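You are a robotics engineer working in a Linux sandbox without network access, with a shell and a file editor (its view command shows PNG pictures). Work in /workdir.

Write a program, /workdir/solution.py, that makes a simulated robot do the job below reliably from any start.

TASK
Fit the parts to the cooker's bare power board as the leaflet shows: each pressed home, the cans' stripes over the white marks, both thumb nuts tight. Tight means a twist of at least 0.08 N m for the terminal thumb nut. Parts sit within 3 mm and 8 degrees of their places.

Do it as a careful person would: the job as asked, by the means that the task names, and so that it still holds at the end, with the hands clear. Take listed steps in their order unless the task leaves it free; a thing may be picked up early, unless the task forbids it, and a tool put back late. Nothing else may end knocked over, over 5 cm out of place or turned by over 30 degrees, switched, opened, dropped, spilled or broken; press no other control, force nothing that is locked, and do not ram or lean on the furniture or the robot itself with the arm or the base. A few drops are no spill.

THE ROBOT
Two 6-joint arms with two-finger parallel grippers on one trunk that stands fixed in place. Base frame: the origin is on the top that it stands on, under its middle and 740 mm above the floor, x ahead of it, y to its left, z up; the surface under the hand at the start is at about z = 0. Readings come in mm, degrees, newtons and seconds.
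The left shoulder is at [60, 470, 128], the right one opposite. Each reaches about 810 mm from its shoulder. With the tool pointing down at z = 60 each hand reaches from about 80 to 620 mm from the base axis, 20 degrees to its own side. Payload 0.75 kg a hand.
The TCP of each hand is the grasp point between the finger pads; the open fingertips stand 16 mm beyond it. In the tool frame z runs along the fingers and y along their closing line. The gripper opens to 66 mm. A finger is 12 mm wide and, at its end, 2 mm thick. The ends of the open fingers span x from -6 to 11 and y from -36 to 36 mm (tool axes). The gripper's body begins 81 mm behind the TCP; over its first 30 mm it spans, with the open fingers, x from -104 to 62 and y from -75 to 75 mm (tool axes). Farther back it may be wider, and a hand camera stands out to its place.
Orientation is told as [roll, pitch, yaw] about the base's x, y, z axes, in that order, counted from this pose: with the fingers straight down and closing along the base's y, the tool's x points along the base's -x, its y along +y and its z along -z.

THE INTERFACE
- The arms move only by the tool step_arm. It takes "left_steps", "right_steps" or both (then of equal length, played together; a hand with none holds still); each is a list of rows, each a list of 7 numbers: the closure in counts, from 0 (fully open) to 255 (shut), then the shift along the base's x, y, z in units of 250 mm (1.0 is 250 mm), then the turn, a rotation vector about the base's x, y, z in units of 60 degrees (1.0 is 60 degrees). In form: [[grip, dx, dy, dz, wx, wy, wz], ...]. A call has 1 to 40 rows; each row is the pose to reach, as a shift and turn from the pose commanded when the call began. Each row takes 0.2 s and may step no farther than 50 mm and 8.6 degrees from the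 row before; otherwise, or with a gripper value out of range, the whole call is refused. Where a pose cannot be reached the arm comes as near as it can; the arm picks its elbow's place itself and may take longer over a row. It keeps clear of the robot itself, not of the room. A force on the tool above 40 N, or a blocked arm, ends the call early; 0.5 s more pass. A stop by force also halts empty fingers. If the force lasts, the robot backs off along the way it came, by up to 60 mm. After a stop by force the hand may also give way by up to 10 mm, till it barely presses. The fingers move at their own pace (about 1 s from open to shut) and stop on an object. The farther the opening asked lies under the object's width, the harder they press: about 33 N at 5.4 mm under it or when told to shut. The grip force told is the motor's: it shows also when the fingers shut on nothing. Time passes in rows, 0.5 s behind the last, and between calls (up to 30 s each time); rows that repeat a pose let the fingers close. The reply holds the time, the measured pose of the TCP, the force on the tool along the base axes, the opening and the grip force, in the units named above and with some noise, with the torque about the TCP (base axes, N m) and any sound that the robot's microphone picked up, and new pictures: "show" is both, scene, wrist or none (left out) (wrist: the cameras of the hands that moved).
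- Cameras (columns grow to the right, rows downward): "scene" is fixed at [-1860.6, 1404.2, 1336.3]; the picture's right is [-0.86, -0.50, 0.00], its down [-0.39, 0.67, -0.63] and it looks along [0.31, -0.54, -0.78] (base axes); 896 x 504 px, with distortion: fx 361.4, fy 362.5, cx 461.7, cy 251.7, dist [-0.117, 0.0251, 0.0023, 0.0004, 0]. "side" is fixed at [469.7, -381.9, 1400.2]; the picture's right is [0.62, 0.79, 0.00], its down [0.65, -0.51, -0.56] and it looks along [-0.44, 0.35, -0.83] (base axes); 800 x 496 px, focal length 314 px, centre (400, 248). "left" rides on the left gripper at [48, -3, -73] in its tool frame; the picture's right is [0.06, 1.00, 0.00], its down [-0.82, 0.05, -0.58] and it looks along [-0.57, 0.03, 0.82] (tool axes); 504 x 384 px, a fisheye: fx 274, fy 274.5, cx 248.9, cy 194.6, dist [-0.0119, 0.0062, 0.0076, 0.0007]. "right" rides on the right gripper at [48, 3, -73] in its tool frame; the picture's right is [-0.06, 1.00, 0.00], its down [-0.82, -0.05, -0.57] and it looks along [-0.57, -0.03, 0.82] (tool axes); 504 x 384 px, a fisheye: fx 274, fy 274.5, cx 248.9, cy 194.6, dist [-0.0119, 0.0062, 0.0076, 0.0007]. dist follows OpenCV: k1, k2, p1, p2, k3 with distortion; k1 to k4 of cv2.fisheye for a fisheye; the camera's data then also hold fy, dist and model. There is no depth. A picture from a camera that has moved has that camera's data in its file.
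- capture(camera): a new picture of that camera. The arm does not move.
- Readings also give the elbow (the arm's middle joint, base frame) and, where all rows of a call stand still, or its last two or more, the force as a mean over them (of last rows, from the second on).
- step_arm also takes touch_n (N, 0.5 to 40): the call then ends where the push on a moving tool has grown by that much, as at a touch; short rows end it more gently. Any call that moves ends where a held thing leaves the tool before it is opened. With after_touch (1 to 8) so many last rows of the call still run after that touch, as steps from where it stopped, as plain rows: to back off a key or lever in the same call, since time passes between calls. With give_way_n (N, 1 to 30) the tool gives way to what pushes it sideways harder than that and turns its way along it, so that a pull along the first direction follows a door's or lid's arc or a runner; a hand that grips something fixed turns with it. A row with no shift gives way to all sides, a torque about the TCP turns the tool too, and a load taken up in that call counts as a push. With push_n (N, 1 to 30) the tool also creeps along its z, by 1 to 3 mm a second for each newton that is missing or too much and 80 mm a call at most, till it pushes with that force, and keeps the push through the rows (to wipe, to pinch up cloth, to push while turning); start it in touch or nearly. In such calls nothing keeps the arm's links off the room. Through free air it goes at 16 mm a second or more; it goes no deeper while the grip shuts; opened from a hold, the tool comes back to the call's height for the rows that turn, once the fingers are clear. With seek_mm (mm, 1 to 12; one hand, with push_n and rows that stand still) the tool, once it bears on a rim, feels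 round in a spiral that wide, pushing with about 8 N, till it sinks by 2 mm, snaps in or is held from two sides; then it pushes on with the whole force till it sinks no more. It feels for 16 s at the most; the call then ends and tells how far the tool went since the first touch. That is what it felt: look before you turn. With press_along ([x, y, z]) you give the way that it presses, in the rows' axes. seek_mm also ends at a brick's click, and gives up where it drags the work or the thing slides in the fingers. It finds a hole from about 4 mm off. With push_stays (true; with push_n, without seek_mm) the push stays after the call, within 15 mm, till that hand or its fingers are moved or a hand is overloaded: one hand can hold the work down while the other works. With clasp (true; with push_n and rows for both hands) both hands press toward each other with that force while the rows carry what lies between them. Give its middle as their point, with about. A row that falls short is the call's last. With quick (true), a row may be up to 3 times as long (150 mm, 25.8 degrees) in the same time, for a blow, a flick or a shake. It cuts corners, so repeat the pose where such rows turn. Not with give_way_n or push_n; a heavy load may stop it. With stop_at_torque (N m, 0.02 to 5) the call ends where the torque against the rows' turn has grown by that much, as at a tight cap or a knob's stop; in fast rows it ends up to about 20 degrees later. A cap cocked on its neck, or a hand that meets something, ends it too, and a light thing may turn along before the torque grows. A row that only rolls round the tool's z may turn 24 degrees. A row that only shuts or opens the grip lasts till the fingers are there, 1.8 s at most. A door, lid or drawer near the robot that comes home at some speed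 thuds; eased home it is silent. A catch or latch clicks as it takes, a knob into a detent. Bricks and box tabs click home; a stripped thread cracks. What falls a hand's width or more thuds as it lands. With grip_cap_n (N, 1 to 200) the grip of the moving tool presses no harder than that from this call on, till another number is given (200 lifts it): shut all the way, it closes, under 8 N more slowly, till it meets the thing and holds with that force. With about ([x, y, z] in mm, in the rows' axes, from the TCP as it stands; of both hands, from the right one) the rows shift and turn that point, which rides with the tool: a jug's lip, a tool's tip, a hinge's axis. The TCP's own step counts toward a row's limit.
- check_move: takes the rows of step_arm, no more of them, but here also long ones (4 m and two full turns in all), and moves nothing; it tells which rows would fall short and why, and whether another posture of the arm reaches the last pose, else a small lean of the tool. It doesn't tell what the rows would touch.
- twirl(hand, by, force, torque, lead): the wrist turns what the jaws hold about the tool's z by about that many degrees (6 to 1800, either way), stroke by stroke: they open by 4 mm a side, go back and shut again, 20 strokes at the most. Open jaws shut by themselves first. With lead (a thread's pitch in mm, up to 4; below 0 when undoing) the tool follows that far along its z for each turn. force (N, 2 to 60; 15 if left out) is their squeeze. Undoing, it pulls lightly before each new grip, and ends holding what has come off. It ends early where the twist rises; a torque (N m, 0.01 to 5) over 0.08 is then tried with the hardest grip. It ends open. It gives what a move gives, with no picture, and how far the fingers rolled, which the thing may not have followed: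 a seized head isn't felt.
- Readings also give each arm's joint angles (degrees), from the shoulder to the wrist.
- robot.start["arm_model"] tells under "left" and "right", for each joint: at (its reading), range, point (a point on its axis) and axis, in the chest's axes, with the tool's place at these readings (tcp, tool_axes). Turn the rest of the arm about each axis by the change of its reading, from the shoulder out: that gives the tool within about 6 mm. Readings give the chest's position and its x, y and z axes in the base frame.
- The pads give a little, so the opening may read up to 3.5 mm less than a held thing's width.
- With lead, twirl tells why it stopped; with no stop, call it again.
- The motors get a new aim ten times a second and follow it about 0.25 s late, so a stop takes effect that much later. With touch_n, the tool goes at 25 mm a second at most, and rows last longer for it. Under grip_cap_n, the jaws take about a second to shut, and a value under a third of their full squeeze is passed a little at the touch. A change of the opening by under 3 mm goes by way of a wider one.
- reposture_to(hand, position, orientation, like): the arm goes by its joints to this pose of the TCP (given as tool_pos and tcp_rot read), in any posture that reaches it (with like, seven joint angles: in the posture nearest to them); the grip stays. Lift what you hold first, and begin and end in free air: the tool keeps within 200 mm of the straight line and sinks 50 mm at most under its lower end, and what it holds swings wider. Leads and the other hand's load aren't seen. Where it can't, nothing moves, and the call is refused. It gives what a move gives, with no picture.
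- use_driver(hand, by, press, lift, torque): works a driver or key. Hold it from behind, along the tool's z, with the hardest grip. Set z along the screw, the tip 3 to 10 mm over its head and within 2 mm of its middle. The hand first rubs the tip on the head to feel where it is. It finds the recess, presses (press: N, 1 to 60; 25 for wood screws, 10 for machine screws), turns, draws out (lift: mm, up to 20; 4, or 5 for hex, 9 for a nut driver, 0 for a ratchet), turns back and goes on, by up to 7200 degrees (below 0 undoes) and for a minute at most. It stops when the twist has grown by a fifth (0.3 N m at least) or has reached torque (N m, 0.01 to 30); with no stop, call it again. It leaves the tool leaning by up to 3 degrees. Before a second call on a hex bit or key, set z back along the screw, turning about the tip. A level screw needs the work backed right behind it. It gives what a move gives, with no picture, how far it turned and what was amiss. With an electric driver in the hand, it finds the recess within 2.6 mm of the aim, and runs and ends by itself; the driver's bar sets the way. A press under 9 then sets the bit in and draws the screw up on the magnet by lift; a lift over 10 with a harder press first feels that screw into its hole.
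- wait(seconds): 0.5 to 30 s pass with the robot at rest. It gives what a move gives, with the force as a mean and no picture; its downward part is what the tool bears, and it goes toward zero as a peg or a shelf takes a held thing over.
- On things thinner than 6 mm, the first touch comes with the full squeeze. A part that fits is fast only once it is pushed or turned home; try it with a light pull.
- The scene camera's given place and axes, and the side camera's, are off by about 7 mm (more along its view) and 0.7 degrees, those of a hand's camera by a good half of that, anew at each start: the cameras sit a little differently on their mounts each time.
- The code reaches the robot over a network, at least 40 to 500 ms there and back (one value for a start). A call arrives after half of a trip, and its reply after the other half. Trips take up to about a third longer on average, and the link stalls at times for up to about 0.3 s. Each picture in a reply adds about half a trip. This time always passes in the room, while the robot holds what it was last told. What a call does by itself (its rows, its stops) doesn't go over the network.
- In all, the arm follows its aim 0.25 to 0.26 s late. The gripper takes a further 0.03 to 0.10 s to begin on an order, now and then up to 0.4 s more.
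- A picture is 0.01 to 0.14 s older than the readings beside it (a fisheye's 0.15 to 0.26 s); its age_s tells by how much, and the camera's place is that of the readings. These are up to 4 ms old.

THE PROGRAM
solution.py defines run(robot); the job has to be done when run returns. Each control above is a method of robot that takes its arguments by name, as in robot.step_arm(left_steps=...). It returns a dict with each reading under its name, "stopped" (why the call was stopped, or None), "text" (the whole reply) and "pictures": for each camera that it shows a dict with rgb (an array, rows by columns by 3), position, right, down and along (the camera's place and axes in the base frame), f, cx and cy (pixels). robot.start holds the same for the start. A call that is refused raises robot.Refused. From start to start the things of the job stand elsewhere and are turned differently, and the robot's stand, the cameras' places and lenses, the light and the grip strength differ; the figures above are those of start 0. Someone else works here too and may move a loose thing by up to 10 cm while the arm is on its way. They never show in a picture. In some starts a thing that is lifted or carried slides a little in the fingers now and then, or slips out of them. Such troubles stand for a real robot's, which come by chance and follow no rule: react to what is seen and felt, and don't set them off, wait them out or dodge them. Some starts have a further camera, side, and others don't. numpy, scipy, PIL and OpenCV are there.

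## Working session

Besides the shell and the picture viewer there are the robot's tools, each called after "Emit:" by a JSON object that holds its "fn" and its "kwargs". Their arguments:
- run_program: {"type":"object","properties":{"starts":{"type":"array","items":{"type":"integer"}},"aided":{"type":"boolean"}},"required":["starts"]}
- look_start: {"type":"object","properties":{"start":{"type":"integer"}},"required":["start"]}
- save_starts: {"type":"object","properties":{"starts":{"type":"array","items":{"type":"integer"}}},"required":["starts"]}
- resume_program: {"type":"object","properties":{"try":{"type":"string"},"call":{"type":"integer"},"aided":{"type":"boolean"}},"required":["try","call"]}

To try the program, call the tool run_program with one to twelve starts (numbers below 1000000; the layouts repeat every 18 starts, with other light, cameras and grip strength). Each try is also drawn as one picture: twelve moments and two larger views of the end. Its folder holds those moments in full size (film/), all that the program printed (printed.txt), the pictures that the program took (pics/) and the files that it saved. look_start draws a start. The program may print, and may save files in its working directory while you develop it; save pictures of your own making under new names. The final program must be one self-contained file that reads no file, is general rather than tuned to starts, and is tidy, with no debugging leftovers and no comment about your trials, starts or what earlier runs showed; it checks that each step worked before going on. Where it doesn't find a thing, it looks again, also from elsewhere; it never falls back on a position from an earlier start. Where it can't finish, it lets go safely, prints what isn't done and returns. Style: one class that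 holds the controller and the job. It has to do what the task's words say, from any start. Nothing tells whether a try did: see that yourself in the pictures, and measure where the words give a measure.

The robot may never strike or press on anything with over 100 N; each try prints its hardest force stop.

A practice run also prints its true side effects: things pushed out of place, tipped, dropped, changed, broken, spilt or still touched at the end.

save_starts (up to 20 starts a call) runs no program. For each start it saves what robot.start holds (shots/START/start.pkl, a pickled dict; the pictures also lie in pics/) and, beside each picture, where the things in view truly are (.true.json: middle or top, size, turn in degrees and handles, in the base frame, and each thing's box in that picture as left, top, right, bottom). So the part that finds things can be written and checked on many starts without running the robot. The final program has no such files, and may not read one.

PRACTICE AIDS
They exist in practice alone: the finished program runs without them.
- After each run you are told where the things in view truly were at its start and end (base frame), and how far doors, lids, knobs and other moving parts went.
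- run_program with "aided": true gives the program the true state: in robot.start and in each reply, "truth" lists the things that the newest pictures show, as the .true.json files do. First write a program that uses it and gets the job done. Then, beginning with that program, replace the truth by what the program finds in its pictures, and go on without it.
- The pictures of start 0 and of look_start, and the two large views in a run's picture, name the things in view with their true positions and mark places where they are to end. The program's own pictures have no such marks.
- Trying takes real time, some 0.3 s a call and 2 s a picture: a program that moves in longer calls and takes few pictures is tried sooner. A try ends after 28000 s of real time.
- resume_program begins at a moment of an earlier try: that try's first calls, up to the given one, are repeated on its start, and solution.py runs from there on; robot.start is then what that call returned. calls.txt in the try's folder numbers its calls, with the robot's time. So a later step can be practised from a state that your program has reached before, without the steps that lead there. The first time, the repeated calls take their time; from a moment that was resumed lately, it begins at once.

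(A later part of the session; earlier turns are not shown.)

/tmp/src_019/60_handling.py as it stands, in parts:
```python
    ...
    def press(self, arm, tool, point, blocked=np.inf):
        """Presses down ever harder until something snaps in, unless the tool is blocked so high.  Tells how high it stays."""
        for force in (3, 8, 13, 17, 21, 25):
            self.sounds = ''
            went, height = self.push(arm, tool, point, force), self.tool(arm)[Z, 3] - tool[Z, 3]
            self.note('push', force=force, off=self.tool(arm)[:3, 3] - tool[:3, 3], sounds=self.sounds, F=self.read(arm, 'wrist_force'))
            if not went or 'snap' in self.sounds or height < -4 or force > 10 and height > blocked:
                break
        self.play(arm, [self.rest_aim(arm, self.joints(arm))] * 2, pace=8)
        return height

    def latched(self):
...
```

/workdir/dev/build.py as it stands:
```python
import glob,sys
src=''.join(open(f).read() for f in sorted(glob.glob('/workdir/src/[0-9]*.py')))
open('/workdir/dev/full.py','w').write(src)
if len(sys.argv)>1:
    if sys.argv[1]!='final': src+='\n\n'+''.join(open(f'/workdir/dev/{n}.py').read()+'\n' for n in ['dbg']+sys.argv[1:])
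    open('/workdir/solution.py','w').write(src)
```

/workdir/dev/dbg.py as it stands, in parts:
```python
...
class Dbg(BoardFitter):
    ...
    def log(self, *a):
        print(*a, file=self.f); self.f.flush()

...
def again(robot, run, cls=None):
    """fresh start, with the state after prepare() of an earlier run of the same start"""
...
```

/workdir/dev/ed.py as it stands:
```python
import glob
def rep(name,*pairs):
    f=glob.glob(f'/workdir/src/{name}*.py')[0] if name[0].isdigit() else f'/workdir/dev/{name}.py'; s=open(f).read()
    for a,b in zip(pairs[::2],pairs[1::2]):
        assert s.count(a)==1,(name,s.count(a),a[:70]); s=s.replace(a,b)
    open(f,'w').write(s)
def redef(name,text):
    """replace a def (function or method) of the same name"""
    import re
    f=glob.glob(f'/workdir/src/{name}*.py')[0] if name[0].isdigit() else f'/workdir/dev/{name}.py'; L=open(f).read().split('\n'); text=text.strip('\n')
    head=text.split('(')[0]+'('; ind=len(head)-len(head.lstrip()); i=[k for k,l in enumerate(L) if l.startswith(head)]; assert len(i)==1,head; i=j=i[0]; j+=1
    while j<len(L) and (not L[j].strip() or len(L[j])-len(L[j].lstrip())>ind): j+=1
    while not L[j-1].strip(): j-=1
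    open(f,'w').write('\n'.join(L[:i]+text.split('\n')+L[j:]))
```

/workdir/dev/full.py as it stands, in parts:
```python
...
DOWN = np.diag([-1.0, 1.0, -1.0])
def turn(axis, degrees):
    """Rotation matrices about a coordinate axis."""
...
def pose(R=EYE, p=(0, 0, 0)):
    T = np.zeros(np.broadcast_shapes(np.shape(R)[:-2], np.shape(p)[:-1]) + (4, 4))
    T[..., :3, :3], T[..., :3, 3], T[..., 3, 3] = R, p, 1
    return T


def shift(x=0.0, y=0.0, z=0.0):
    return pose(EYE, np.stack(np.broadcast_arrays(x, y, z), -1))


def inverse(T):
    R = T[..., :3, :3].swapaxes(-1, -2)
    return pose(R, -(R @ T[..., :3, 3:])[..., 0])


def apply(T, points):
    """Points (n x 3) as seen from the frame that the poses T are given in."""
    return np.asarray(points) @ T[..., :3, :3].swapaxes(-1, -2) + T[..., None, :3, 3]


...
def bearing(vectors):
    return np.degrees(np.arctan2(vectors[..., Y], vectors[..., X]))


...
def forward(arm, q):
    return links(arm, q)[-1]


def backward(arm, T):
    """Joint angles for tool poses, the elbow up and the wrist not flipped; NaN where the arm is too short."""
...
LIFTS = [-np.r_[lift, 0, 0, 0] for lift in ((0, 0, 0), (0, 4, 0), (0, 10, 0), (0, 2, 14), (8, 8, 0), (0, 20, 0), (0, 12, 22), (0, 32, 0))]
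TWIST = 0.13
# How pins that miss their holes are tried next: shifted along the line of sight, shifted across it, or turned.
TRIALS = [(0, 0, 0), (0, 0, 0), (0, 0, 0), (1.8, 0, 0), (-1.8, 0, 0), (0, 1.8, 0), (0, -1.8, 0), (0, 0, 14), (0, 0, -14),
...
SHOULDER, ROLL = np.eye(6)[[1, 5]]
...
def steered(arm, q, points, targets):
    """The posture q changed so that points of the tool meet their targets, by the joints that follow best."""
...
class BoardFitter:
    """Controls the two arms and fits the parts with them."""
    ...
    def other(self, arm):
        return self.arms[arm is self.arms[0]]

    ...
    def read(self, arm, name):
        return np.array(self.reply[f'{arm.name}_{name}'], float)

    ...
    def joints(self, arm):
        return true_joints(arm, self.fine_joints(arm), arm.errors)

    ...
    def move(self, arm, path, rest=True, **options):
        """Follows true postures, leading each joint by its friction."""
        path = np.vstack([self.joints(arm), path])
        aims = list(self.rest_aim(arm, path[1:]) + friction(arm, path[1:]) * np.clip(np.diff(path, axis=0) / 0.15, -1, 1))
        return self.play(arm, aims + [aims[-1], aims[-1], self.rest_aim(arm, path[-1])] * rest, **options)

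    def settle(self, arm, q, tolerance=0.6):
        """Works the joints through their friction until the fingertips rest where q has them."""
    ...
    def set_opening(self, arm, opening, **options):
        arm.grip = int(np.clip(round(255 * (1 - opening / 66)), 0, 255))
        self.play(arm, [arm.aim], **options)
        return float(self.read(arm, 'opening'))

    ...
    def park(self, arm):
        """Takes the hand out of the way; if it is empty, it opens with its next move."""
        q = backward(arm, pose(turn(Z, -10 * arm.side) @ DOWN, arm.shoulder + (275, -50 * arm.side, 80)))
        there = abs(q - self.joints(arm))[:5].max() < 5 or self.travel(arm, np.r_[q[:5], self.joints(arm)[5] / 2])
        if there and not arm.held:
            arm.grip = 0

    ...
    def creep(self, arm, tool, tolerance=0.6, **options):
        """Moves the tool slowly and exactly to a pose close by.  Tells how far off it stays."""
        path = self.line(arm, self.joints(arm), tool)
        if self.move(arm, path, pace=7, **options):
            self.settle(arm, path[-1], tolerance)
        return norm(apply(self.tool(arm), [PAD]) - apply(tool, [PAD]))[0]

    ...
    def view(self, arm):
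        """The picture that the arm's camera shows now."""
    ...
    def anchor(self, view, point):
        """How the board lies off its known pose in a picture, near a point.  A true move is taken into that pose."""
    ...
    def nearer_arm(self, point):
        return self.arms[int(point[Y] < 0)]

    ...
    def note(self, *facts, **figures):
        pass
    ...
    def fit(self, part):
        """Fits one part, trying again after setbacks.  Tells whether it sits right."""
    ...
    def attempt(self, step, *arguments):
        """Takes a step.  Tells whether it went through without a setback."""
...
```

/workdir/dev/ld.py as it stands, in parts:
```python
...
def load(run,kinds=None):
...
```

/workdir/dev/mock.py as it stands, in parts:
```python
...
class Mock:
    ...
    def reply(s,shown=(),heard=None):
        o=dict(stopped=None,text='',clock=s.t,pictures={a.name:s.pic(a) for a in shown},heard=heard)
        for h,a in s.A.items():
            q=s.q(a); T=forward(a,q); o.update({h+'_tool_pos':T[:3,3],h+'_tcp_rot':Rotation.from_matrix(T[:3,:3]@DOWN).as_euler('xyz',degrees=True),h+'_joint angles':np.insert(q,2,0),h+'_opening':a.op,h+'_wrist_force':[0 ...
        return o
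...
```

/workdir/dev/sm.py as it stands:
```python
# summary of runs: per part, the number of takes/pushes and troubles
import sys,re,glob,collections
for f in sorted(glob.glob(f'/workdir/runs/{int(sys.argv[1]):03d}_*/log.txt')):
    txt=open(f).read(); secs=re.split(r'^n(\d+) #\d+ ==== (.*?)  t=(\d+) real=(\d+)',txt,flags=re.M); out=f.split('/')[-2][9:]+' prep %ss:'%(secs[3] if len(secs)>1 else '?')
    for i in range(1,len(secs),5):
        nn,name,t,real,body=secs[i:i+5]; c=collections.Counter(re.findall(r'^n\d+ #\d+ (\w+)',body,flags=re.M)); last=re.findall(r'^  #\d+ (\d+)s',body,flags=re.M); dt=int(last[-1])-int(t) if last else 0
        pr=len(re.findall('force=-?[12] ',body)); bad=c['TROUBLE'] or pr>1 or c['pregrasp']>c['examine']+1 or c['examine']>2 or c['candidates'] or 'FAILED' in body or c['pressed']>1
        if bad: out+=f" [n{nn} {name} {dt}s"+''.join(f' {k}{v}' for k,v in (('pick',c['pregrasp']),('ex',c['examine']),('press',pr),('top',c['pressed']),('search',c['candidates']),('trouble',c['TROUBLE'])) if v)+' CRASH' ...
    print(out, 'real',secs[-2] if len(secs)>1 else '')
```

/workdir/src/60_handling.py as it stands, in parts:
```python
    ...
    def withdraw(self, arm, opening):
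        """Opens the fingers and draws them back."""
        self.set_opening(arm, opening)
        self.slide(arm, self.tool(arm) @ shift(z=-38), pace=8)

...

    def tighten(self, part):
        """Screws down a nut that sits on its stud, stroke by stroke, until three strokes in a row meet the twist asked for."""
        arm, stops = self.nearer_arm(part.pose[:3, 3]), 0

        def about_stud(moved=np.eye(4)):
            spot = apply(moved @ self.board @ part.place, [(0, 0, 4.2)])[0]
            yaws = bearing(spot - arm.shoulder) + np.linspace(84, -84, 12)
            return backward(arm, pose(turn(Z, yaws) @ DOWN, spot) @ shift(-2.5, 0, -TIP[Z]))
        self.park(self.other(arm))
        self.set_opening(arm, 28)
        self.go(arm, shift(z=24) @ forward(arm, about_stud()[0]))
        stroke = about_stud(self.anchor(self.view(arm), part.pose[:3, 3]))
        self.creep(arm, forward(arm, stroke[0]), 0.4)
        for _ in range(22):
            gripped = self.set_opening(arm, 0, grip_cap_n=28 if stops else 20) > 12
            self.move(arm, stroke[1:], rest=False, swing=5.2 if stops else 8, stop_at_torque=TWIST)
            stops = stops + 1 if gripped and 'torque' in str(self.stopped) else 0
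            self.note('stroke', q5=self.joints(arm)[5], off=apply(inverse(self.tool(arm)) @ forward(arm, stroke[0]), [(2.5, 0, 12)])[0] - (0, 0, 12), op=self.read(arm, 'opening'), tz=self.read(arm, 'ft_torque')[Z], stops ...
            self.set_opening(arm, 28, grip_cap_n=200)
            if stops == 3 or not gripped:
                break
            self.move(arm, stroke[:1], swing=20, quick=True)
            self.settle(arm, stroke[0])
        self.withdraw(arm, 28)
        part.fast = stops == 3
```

```bash
cd /workdir/dev; awk '/==== nut/{p++} /==== vari/{p=0} p==2' ../runs/029_start95/log.txt | grep -v "feel\|hover\|chain\|view " | cut -c1-210 | tail -62; sed -n 90,200p dbg.py
```

```text
n267 #618 misfit  beside=0.26 above=4.88 turned=1.50
  #619 1419s r attempt/advance/tighten/set_opening [274.2, -43.8, 100.2] [-21.4, 13.0, 3.4] F [5.8, 12.3, 2.2] op 28.1 0.0  
  #620 1423s r tighten/go/travel [273.2, -53.4, 96.4] [0.5, 0.0, 166.0] F [4.9, 10.9, 1.1] op 28.1 0.2 quick=True 
n268 #621 anchor  match=0.81 area=8565 way=[1.0 -0.9 -0.0] yaw=0.05
  #622 1426s r advance/tighten/creep [273.5, -53.6, 73.8] [0.6, -0.2, 166.1] F [-0.8, -0.9, -1.9] op 28.1 0.1  
  #623 1428s r advance/tighten/creep/settle [274.2, -54.1, 73.3] [0.6, -0.2, 166.1] F [-0.7, -1.4, -2.3] op 28.1 0.1  
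  #624 1429s r attempt/advance/tighten/set_opening [274.1, -53.9, 73.5] [0.6, -0.1, 165.8] F [-0.7, -1.0, -0.1] op 14.9 16.5 grip_cap_n=20 
  #625 1436s r attempt/advance/tighten [273.7, -54.2, 73.6] [-0.5, 0.3, -12.9] F [0.8, -0.6, -0.1] op 13.9 24.0 stop_at_torque=0.12 
  #626 1437s r attempt/advance/tighten [273.8, -54.1, 73.6] [-0.6, 0.1, -28.6] F [-0.8, -0.2, 0.8] op 13.9 23.9 stop_at_torque=0.12 
n269 #626 stroke  q5=94.30 off=[-0.6 0.4 0.7] op=13.9 stopped=None
  #627 1438s r attempt/advance/tighten/set_opening [273.9, -54.6, 73.7] [-0.6, 0.0, -28.9] F [-0.8, -1.3, -2.6] op 28.1 0.1 grip_cap_n=200 
  #628 1440s r attempt/advance/tighten [274.1, -54.5, 72.9] [0.5, 0.2, 145.8] F [2.3, 2.4, 1.7] op 28.1 0.0 quick=True 
  #629 1441s r attempt/advance/tighten [273.8, -54.2, 72.9] [0.5, 0.0, 165.9] F [0.5, 2.8, -2.0] op 28.1 0.0 quick=True 
  #630 1443s r attempt/advance/tighten/set_opening [273.3, -54.1, 73.2] [0.5, -0.1, 166.3] F [-1.2, -1.9, 0.3] op 15.8 18.0 grip_cap_n=20 
  #631 1448s r attempt/advance/tighten [274.3, -54.3, 73.6] [-0.5, 0.2, -12.7] F [0.5, 1.6, -0.1] op 13.9 23.7 stop_at_torque=0.12 
  #632 1449s r attempt/advance/tighten [274.3, -54.3, 73.6] [-0.6, 0.0, -28.3] F [0.8, 1.1, 1.5] op 13.9 23.9 stop_at_torque=0.12 
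n270 #632 stroke  q5=93.99 off=[-0.1 0.1 0.7] op=13.9 stopped=None
  #633 1450s r attempt/advance/tighten/set_opening [274.6, -54.5, 73.6] [-0.5, -0.1, -29.3] F [-0.2, -1.2, -1.5] op 28.1 0.0 grip_cap_n=200 
  #634 1453s r attempt/advance/tighten [274.3, -54.6, 72.7] [0.4, 0.1, 145.7] F [3.7, 7.0, 1.7] op 28.1 0.1 quick=True 
  #635 1454s r attempt/advance/tighten [273.5, -54.9, 72.8] [0.7, -0.1, 165.8] F [-1.2, -3.6, -3.2] op 28.1 0.2 quick=True 
  #636 1455s r attempt/advance/tighten/settle [274.1, -54.1, 73.0] [0.4, -0.1, 165.8] F [4.5, 10.5, 1.7] op 28.1 0.0  
  #637 1456s r attempt/advance/tighten/set_opening [273.9, -54.1, 73.0] [0.4, 0.0, 166.2] F [3.1, 5.7, -0.4] op 15.8 19.3 grip_cap_n=20 
  #638 1460s r attempt/advance/tighten [273.8, -63.9, 72.9] [0.8, 2.6, 88.2] F [1.0, 2.4, 2.3] op 10.2 18.3 stop_at_torque=0.12 stopped in row 11 (right hand): the torque grew by the amount asked; the commanded
! #638 r attempt/advance/tighten stopped in row 11 (right hand): the torque grew by the amount asked; the commanded pose is now the measured one
  #639 1461s l advance/tighten/relax/resync [348.3, 413.7, 207.2] [0.0, -4.0, -10.2] F [0.9, -0.1, 0.0] op 19.1 0.0  
  #640 1462s r advance/tighten/relax/resync [273.4, -64.6, 72.7] [0.8, 2.8, 88.4] F [-3.4, -7.1, -0.9] op 9.2 16.2  
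n271 #640 stroke  q5=-22.80 off=[-0.6 -10.2 -0.3] op=9.2 stopped=stopped in row 11 (right hand): the torque grew by the amount asked; t
  #641 1463s r attempt/advance/tighten/set_opening [273.5, -63.9, 73.2] [0.9, 2.6, 88.4] F [2.7, 3.5, 0.5] op 28.4 0.0 grip_cap_n=200 
  #642 1465s r attempt/advance/tighten [273.4, -53.7, 73.7] [0.4, -0.2, 165.8] F [-0.2, 0.0, -2.1] op 28.4 0.1 quick=True 
  #643 1466s r attempt/advance/tighten/settle [274.3, -54.7, 73.7] [0.6, -0.1, 165.8] F [2.4, 2.8, -0.4] op 28.4 0.1  
  #644 1468s r attempt/advance/tighten/settle [274.2, -54.4, 73.7] [0.6, -0.1, 165.9] F [-0.3, 0.3, -0.1] op 28.4 0.1  
  #645 1469s r attempt/advance/tighten/set_opening [274.4, -54.2, 74.0] [0.5, -0.1, 166.0] F [-3.9, -7.4, -1.1] op 14.5 16.8 grip_cap_n=20 
  #646 1479s r attempt/advance/tighten [273.9, -54.1, 73.7] [-0.5, 0.2, -9.4] F [0.3, -0.3, 0.4] op 14.2 16.5 stop_at_torque=0.12 
  #647 1481s r attempt/advance/tighten [274.0, -54.0, 73.7] [-0.5, 0.0, -28.8] F [0.4, 0.2, -0.9] op 14.2 16.1 stop_at_torque=0.12 
n272 #647 stroke  q5=94.57 off=[-0.4 0.5 0.8] op=14.2 stopped=None
  #648 1482s r attempt/advance/tighten/set_opening [274.2, -54.1, 73.8] [-0.5, -0.1, -29.0] F [-0.5, -1.6, -2.2] op 28.1 0.0 grip_cap_n=200 
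  #649 1484s r attempt/advance/tighten [274.5, -54.2, 73.2] [0.4, 0.1, 145.9] F [0.2, -0.6, 0.4] op 28.1 0.0 quick=True 
  #650 1486s r attempt/advance/tighten [274.2, -54.6, 73.3] [0.6, -0.1, 165.9] F [-3.1, -7.0, -3.9] op 28.1 0.0 quick=True 
  #651 1487s r attempt/advance/tighten/set_opening [274.0, -54.1, 73.8] [0.5, -0.2, 165.9] F [-4.2, -6.5, 0.3] op 14.9 18.7 grip_cap_n=20 
  #652 1492s r attempt/advance/tighten [274.3, -54.1, 73.7] [0.1, 0.5, 76.8] F [1.6, 1.5, 1.1] op 14.9 18.5 stop_at_torque=0.12 stopped in row 13 (right hand): the torque grew by the amount asked; the commanded
! #652 r attempt/advance/tighten stopped in row 13 (right hand): the torque grew by the amount asked; the commanded pose is now the measured one
  #653 1492s l advance/tighten/relax/resync [348.3, 413.7, 207.4] [0.0, -4.1, -10.2] F [0.1, 0.6, -1.4] op 19.1 0.0  
  #654 1493s r advance/tighten/relax/resync [274.3, -54.1, 73.7] [0.2, 0.4, 76.9] F [-4.1, -7.1, -0.6] op 14.9 18.3  
n273 #654 stroke  q5=-11.22 off=[0.1 0.3 0.7] op=14.9 stopped=stopped in row 13 (right hand): the torque grew by the amount asked; t
  #655 1494s r attempt/advance/tighten/set_opening [274.6, -53.7, 73.5] [0.0, 0.3, 76.9] F [4.2, 7.5, 0.7] op 27.7 0.1 grip_cap_n=200 
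  #656 1496s r attempt/advance/tighten [273.6, -54.4, 73.6] [0.6, -0.2, 165.9] F [0.5, 2.5, -0.1] op 27.7 0.0 quick=True 
  #657 1498s r attempt/advance/tighten/settle [273.7, -54.7, 73.0] [0.6, -0.2, 165.9] F [-4.3, -7.7, -3.9] op 27.7 0.1  
  #658 1499s r attempt/advance/tighten/settle [274.4, -54.8, 73.3] [0.6, 0.0, 166.0] F [-0.5, -0.6, -2.1] op 27.7 0.1  
  #659 1500s r attempt/advance/tighten/set_opening [274.3, -54.0, 73.4] [0.5, -0.1, 166.2] F [3.9, 7.2, 0.1] op 15.8 18.8 grip_cap_n=20 
  #660 1506s r attempt/advance/tighten [274.3, -63.3, 72.6] [0.7, 2.3, 91.1] F [1.1, 2.4, 2.2] op 10.2 23.8 stop_at_torque=0.12 stopped in row 17 (right hand): the torque grew by the amount asked; the commanded
! #660 r attempt/advance/tighten stopped in row 17 (right hand): the torque grew by the amount asked; the commanded pose is now the measured one
  #661 1507s l advance/tighten/relax/resync [348.6, 413.5, 208.0] [0.1, -4.2, -10.2] F [0.3, 0.7, 0.3] op 19.1 0.0  
  #662 1508s r advance/tighten/relax/resync [274.2, -63.8, 72.7] [0.7, 2.4, 91.2] F [-3.4, -6.4, -0.3] op 9.6 24.2  
n274 #662 stroke  q5=-25.59 off=[0.1 -9.4 -0.3] op=9.6 stopped=stopped in row 17 (right hand): the torque grew by the amount asked; t
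  #663 1509s r attempt/advance/tighten/set_opening [274.2, -63.3, 72.7] [0.7, 2.2, 91.2] F [1.9, 4.7, 0.5] op 27.7 0.0 grip_cap_n=200 
  #664 1510s r advance/tighten/withdraw/set_opening [274.2, -63.3, 72.7] [0.7, 2.2, 91.2] F [2.2, 4.5, 0.2] op 27.7 0.3  
  #665 1512s r tighten/withdraw/slide [274.5, -61.0, 111.8] [0.6, 2.1, 91.2] F [2.7, 4.4, -0.5] op 27.7 0.0  
  #666 1514s r look_at/close_views/travel [352.9, -53.8, 112.9] [0.4, 10.2, 65.9] F [7.6, 11.4, 2.6] op 27.7 0.1 quick=True 
  #667 1517s r look_at/close_views/travel [245.6, 2.6, 83.9] [0.5, 10.4, 66.1] F [4.9, 14.1, 3.1] op 27.7 0.1 quick=True 
n275 #667 anchor  match=0.81 area=3631 way=[1.4 0.7 -0.5] yaw=0.31
n276 #667 anchor  match=0.88 area=9643 way=[0.9 0.7 0.3] yaw=-0.00
n277 #667 sits d[-0.3 -0.0 2.8] r[-0.0 -0.6 -0.1] score=13.78 share=0.67 flipped=13.78
        self.until = 1e9
        if not ok:
            self.log('FAILED', self.tag)
            for a in self.arms:
                try:
                    if a.held: self.set_down(a)
                except Exception:
                    if a.held: self.let_go(a); self.set_opening(a, 60)
        return ok


def resume(robot, folder, nn, cls=None):
    f = open(f'/workdir/runs/{folder}/log.pkl', 'rb'); F = (cls or Dbg)(Record(start=pickle.load(f)[2])); F.robot = robot
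    while 1:
        k, t, x = pickle.load(f)
        if k == 'prep': F.__dict__.update(x); F.dump('prep', x)
        if k == 'note' and x.nn == nn: break
    F.restore(x.state); F.reply = robot.start; F.n = x.n; return F, x.part


def again(robot, run, cls=None):
    """fresh start, with the state after prepare() of an earlier run of the same start"""
    import glob
    for d in glob.glob(f'/workdir/runs/{run:03d}_start*'):
        f = open(d + '/log.pkl', 'rb'); st = pickle.load(f)[2]
        if all(np.allclose(st[k], robot.start[k], atol=0.25) for k in ('left_tool_pos', 'right_tool_pos')) and st['pictures']['left']['f'] == robot.start['pictures']['left']['f']: break
    else: raise SystemExit('no such start')
    F = (cls or Dbg)(robot)
    while 1:
        k, t, x = pickle.load(f)
        if k == 'prep': F.__dict__.update(x); F.dump('prep', x)
        if k == 'note' and x.what.startswith('===='): break
    F.restore(x.state); F.reply = robot.start; F.number = int(d.split('start')[1])
    for a in F.arms: a.grip = 0; F.resync(a, F.fine_joints(a))
    return F
```

```bash
cd /workdir/dev; python3 - <<'EOF'
import glob,re
L=[]
for f in sorted(glob.glob('/workdir/runs/029_start*/log.txt')+glob.glob('/workdir/runs/032_start*/log.txt')):
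    T=[(m[1],int(m[2]),int(m[3])) for m in re.finditer(r'==== ([a-z ]+?)  t=(\d+) real=(\d+)',open(f).read())]
    L+=[(b[1]-a[1],a[0],f.split('/')[-2]) for a,b in zip(T,T[1:])]
    print(f.split('/')[-2],T[0][1:],T[-1][1:],end=' | ')
print(); print(sorted(L)[::-1][:24])
EOF
python3 sm.py 32 | cut -c1-240; cat e8.py
```

```text
029_start100 (410, 758) (2710, 4363) | 029_start102 (365, 738) (2504, 4066) | 029_start90 (406, 775) (2952, 4625) | 029_start91 (389, 735) (2566, 4185) | 029_start92 (349, 689) (2419, 3951) | 029_start93 (385, 737) (2283, 3846) | 029_start94 (389, 794) (2557, 4182) | 029_start95 (392, 770) (2611, 4065) | 029_start96 (421, 796) (2848, 4635) | 029_start97 (347, 634) (2433, 4018) | 029_start98 (388, 731) (2692, 4167) | 029_start99 (344, 720) (2805, 4382) | 032_start101 (391, 789) (2650, 4708) | 032_start103 (359, 758) (3362, 5685) | 032_start104 (366, 772) (2634, 4483) | 032_start105 (354, 766) (2361, 4174) | 032_start106 (356, 768) (2462, 4182) | 032_start107 (395, 805) (3582, 6559) | 032_start108 (342, 666) (2744, 4862) | 032_start109 (374, 793) (2378, 4523) | 032_start110 (373, 800) (2663, 4663) | 032_start111 (448, 872) (3113, 5161) | 032_start113 (451, 888) (2910, 4955) | 032_start117 (399, 775) (2552, 4403) | 
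[(1023, 'nut', '032_start103'), (1016, 'nut', '032_start111'), (933, 'varistor', '032_start107'), (914, 'nut', '032_start107'), (913, 'nut', '029_start99'), (906, 'nut', '032_start107'), (638, 'nut', '032_start108'), (578, 'buzzer', '029_start96'), (500, 'buzzer', '029_start90'), (429, 'nut', '032_start103'), (409, 'nut', '029_start95'), (398, 'nut', '032_start101'), (383, 'nut', '029_start100'), (367, 'nut', '032_start105'), (364, 'transistor', '032_start113'), (361, 'nut', '032_start104'), (360, 'nut', '029_start90'), (354, 'buzzer', '032_start103'), (352, 'nut', '029_start98'), (347, 'nut', '032_start104'), (344, 'nut', '032_start113'), (344, 'nut', '029_start100'), (334, 'nut', '032_start113'), (334, 'nut', '029_start91')]
101 prep 391s: [n284 buzzer 218s pick2 ex2 press4 top1] real 4708
103 prep 359s: [n140 nut 1024s pick1 CRASH FAILED] [n239 nut 429s pick2 trouble1] [n311 fuse 113s pick2 press1 trouble1] [n360 buzzer 355s pick3 ex3 press4 top1] [n592 black box 78s pick1 press1 search1] real 5685
104 prep 366s: [n96 clip 118s pick1 press3 top2] [n298 buzzer 289s pick2 ex2 press7 top1] real 4483
105 prep 354s: [n293 buzzer 123s pick1 ex1 press2 top1] [n348 blue can 174s pick4 ex2 press1 trouble1] [n487 choke 145s pick3 ex1 press1 trouble1] real 4174
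106 prep 356s: [n79 heat sink 189s pick3 ex2 press2 top1] [n301 buzzer 147s pick2 ex1 press2 top1] [n420 yellow box 184s pick4 ex3 press1] [n512 choke 158s pick2 ex1 press2] real 4182
107 prep 395s: [n115 clip 135s pick1 press3 top2] [n148 nut 907s pick1 search8 trouble2 CRASH FAILED] [n253 nut 914s pick4 ex3 CRASH FAILED] [n438 varistor 933s pick3 ex5 press12 CRASH FAILED] [n630 fuse 909s search9 trouble2 CRASH FAILED] 
108 prep 342s: [n328 buzzer 127s pick2 ex1 press2 top1] [n386 blue can 204s pick3 ex2 press1 trouble1] real 4862
109 prep 374s: [n80 heat sink 191s pick4 ex2 press1 trouble2] [n144 clip 119s pick1 press3 top2] [n315 buzzer 129s pick2 ex1 press2 top1] [n477 black box 160s pick1 ex1 press3] real 4523
110 prep 373s: [n120 clip 126s pick1 press3 top2] [n299 buzzer 227s pick3 ex1 press2 top1 trouble1] [n341 blue can 167s pick3 ex1 press1 trouble1] [n375 blue can 240s pick4 ex1 press1 trouble2] real 4663
111 prep 448s: [n189 nut 1017s pick1 CRASH FAILED] [n341 buzzer 152s pick2 ex1 press3 top1] [n409 blue can 130s pick2 ex1 press1 trouble1] real 5161
113 prep 451s: [n60 transistor 364s pick4 ex5 press3 top1] [n183 clip 137s pick1 press3 top2] [n362 buzzer 129s pick1 ex1 press2 top1] real 4955
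117 prep 399s: [n93 clip 107s pick1 press3 top2] [n305 buzzer 215s pick3 ex3 press2 top1] real 4403
def run(robot):
    F, i = resume(robot, '028_start85', 333); part = F.parts[i]
    for a in F.arms: a.adrift = False
    for k in range(2):
        F.press_home(part); F.sits_right(part)
```

```bash
cd /workdir/dev; cp -r ../src /tmp/src_032; cat > /tmp/e.py <<'EOF'
from ed import *
redef('60', '''    def tighten(self, part):
        """Screws down a nut that sits on its stud, stroke by stroke, until three strokes meet the twist asked for."""
        arm, seat, stops = self.nearer_arm(part.pose[:3, 3]), self.board @ part.place, 0
        to_go = (part.pose - seat)[Z, 3] / PITCH * 360
        spot = seat[:3, 3] + (0, 0, 4.2 + TIP[Z] - NUT_GRIP[Z])
        tool = pose(turn(Z, bearing(spot - arm.shoulder) + STROKE / 2) @ DOWN, spot) @ shift(*-NUT_GRIP)
        self.park(self.other(arm))
        self.set_opening(arm, 28)
        self.go(arm, shift(z=24) @ tool, show='wrist')
        tool = self.anchor(self.view(arm), spot) @ tool
        self.creep(arm, tool, 0.4)
        for _ in range(22):
            firm, overdue = stops or to_go < 100, to_go < -200
            gripped = self.set_opening(arm, 0, grip_cap_n=28 if firm else 20) > 12
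            if gripped:
                to_go -= self.twist(arm, 5.2 if firm else 8, TWIST if overdue else TWIST + 0.02)
                stops = stops + 1 if 'torque' in str(self.stopped) else stops * overdue
            self.note('stroke', to_go=to_go, off=apply(inverse(self.tool(arm)) @ tool, [NUT_GRIP])[0] - NUT_GRIP, op=self.read(arm, 'opening'), tz=self.read(arm, 'ft_torque')[Z], stops=stops)
            gripped = self.read(arm, 'opening') > 8
            self.set_opening(arm, 28, grip_cap_n=200)
            if stops == 3 or not gripped:
                break
            self.move(arm, [backward(arm, tool)], swing=20, quick=True)
            self.settle(arm, backward(arm, tool))
        self.withdraw(arm, 28)
        part.fast = stops == 3

    def twist(self, arm, swing, torque):
        """Turns a gripped nut by one stroke or up to a torque, with the hand kept level.  Tells how far the hand turned."""
        q = self.joints(arm)
        stud = apply(forward(arm, q), [NUT_GRIP])
        stroke = [steered(arm, q + ROLL * arm.sense * angle, [NUT_GRIP], stud) for angle in np.linspace(0, STROKE, 12)[1:]]
        self.move(arm, stroke, rest=False, swing=swing, stop_at_torque=torque)
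        return abs(self.joints(arm) - q)[5]
''')
rep('50', 'TWIST = 0.13\n', '''# A nut's pitch, the twist that counts as tight, the turn of one stroke, and where the nut lies between the pads.
PITCH, TWIST, STROKE, NUT_GRIP = 0.8, 0.10, 168, np.array([2.5, 0, 12])
''')
rep('70', '''        self.sounds = ''
        for _ in range(16):
            step = self.secure if part.fitted else self.advance
            if not self.attempt(step, part):
                self.attempt(self.back_off)
            elif step == self.secure:
                break
''', '''        self.sounds, deadline = '', self.reply['clock'] + 1500
        for _ in range(16):
            step = self.secure if part.fitted else self.advance
            if not self.attempt(step, part):
                self.attempt(self.back_off)
            elif step == self.secure:
                break
            if self.reply['clock'] > deadline and not part.fast:
                break
''')
EOF
PYTHONPATH=. python3 /tmp/e.py; grep -n "def tighten\|def twist" ../src/60_handling.py; grep -n "sense" ../src/*.py | cut -c1-170
```

```text
306:    def tighten(self, part):
333:    def twist(self, arm, swing, torque):
../src/10_geometry.py:75:    q = np.moveaxis(q * arm.sense, -1, 0)
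../src/10_geometry.py:107:    return np.stack([q0, q1, dip + 90 - q1, q3, q4, q5], -1) * arm.sense
../src/10_geometry.py:122:    axes = np.array([T[:3, axis] for T, axis in zip(frames, (Z, Y, Y, X, Y, X))]) * arm.sense[:, None]
../src/10_geometry.py:137:    return torques * arm.sense
../src/50_control.py:63:        arm = Record(name=name, side=side, sense=np.array([-side, 1, 1, -side, 1, -side]),
../src/60_handling.py:337:        stroke = [steered(arm, q + ROLL * arm.sense * angle, [NUT_GRIP], stud) for angle in np.linspace(0, STROKE, 12)[1:]]
```

```bash
cd /workdir/dev; cat > /tmp/e.py <<'EOF'
from ed import *
rep('60', '''                stops = stops + 1 if 'torque' in str(self.stopped) else stops * overdue
''', '''                stops = stops + 1 if 'torque' in str(self.stopped) and self.read(arm, 'opening') > 12 else stops * overdue
''', '''            gripped = self.read(arm, 'opening') > 8
''', '')
rep('70', "+ 1500", "+ 1200")
EOF
PYTHONPATH=. python3 /tmp/e.py; cat > e8.py <<'EOF'
def run(robot):
    F = again(robot, 32); F.cap = 450
    for part in F.parts[5:7]: F.fit(part)
    print('NOT FITTED', [p.kind.name for p in F.parts[5:7] if not p.fitted])
EOF
python3 build.py e8; cat > q2.py <<'EOF'
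from full import *
import pickle
np.set_printoptions(suppress=True,precision=2,linewidth=200)
st=pickle.load(open('/workdir/runs/032_start107/log.pkl','rb'))[2]
F=BoardFitter(Record(start=st))
for arm,spot in zip(F.arms,((270,52,64.2),(270,-52,64.2))):
    spot=np.array(spot)
    tool = pose(turn(Z, bearing(spot - arm.shoulder) + STROKE / 2) @ DOWN, spot) @ shift(*-NUT_GRIP)
    q=backward(arm,tool); stud=apply(tool,[NUT_GRIP])
    S=np.array([steered(arm, q + ROLL * arm.sense * a, [NUT_GRIP], stud) for a in np.linspace(0, STROKE, 12)])
    print(q); print(np.c_[S-q, apply(forward(arm,S),[NUT_GRIP])[:,0]-spot, bearing(forward(arm,S)[:,:3,X])][::2])
EOF
python3 q2.py; (timeout 250 python3 mock.py "range(29,30)" "range(5,7)" fast) 2>&1 | tail -8; grep "====\|stroke\|TROUBLE\|CRASH\|FAILED" ../runs/m_start29/log.txt | cut -c1-160 | head -24
```

```text
[63.02 25.75 83.    0.   71.25 83.7 ]
[[  -0.      0.      0.      0.     -0.      0.      0.     -0.      0.   -159.33]
 [   0.06   -0.      0.      0.     -0.33  -30.54   -0.      0.      0.    170.07]
 [   0.19   -0.      0.      0.     -0.55  -61.09   -0.      0.      0.    139.4 ]
 [   0.35   -0.      0.      0.     -0.6   -91.64   -0.      0.      0.    108.69]
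 [   0.49   -0.      0.      0.     -0.46 -122.18   -0.      0.      0.     78.  ]
 [   0.59   -0.      0.      0.     -0.17 -152.73   -0.      0.      0.     47.36]]
[ 63.63  25.75  83.    -0.    71.25 -83.7 ]
[[   0.      0.      0.      0.     -0.      0.      0.      0.      0.    -32.67]
 [  -0.06   -0.      0.      0.     -0.33   30.54   -0.     -0.      0.    -63.28]
 [  -0.19   -0.      0.      0.     -0.55   61.09   -0.     -0.      0.    -93.95]
 [  -0.35   -0.      0.      0.     -0.6    91.64   -0.     -0.      0.   -124.66]
 [  -0.49   -0.      0.      0.     -0.46  122.18   -0.     -0.      0.   -155.35]
 [  -0.59   -0.      0.      0.     -0.17  152.73   -0.     -0.      0.    174.01]]
n1 #4 ==== nut  t=5 real=0
n16 #30 stroke  to_go=1178.20 off=[0.0 -0.0 0.0] op=14.8 tz=0.00 stops=0
n17 #34 stroke  to_go=1010.20 off=[0.0 -0.0 0.0] op=14.8 tz=0.00 stops=0
n18 #40 stroke  to_go=842.20 off=[0.0 -0.0 0.0] op=14.8 tz=0.00 stops=1
n19 #46 stroke  to_go=674.20 off=[0.0 -0.0 0.0] op=14.8 tz=0.00 stops=2
n20 #52 stroke  to_go=506.20 off=[0.0 -0.0 0.0] op=14.8 tz=0.00 stops=3
n24 #60 ==== nut  t=126 real=5
n39 #87 stroke  to_go=1178.76 off=[0.0 -0.0 0.0] op=14.8 tz=0.00 stops=0
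n40 #91 stroke  to_go=1010.76 off=[0.0 -0.0 0.0] op=14.8 tz=0.00 stops=0
n41 #97 stroke  to_go=842.76 off=[0.0 -0.0 0.0] op=14.8 tz=0.00 stops=1
n42 #103 stroke  to_go=674.76 off=[0.0 -0.0 0.0] op=14.8 tz=0.00 stops=2
n43 #109 stroke  to_go=506.76 off=[0.0 -0.0 0.0] op=14.8 tz=0.00 stops=3
```

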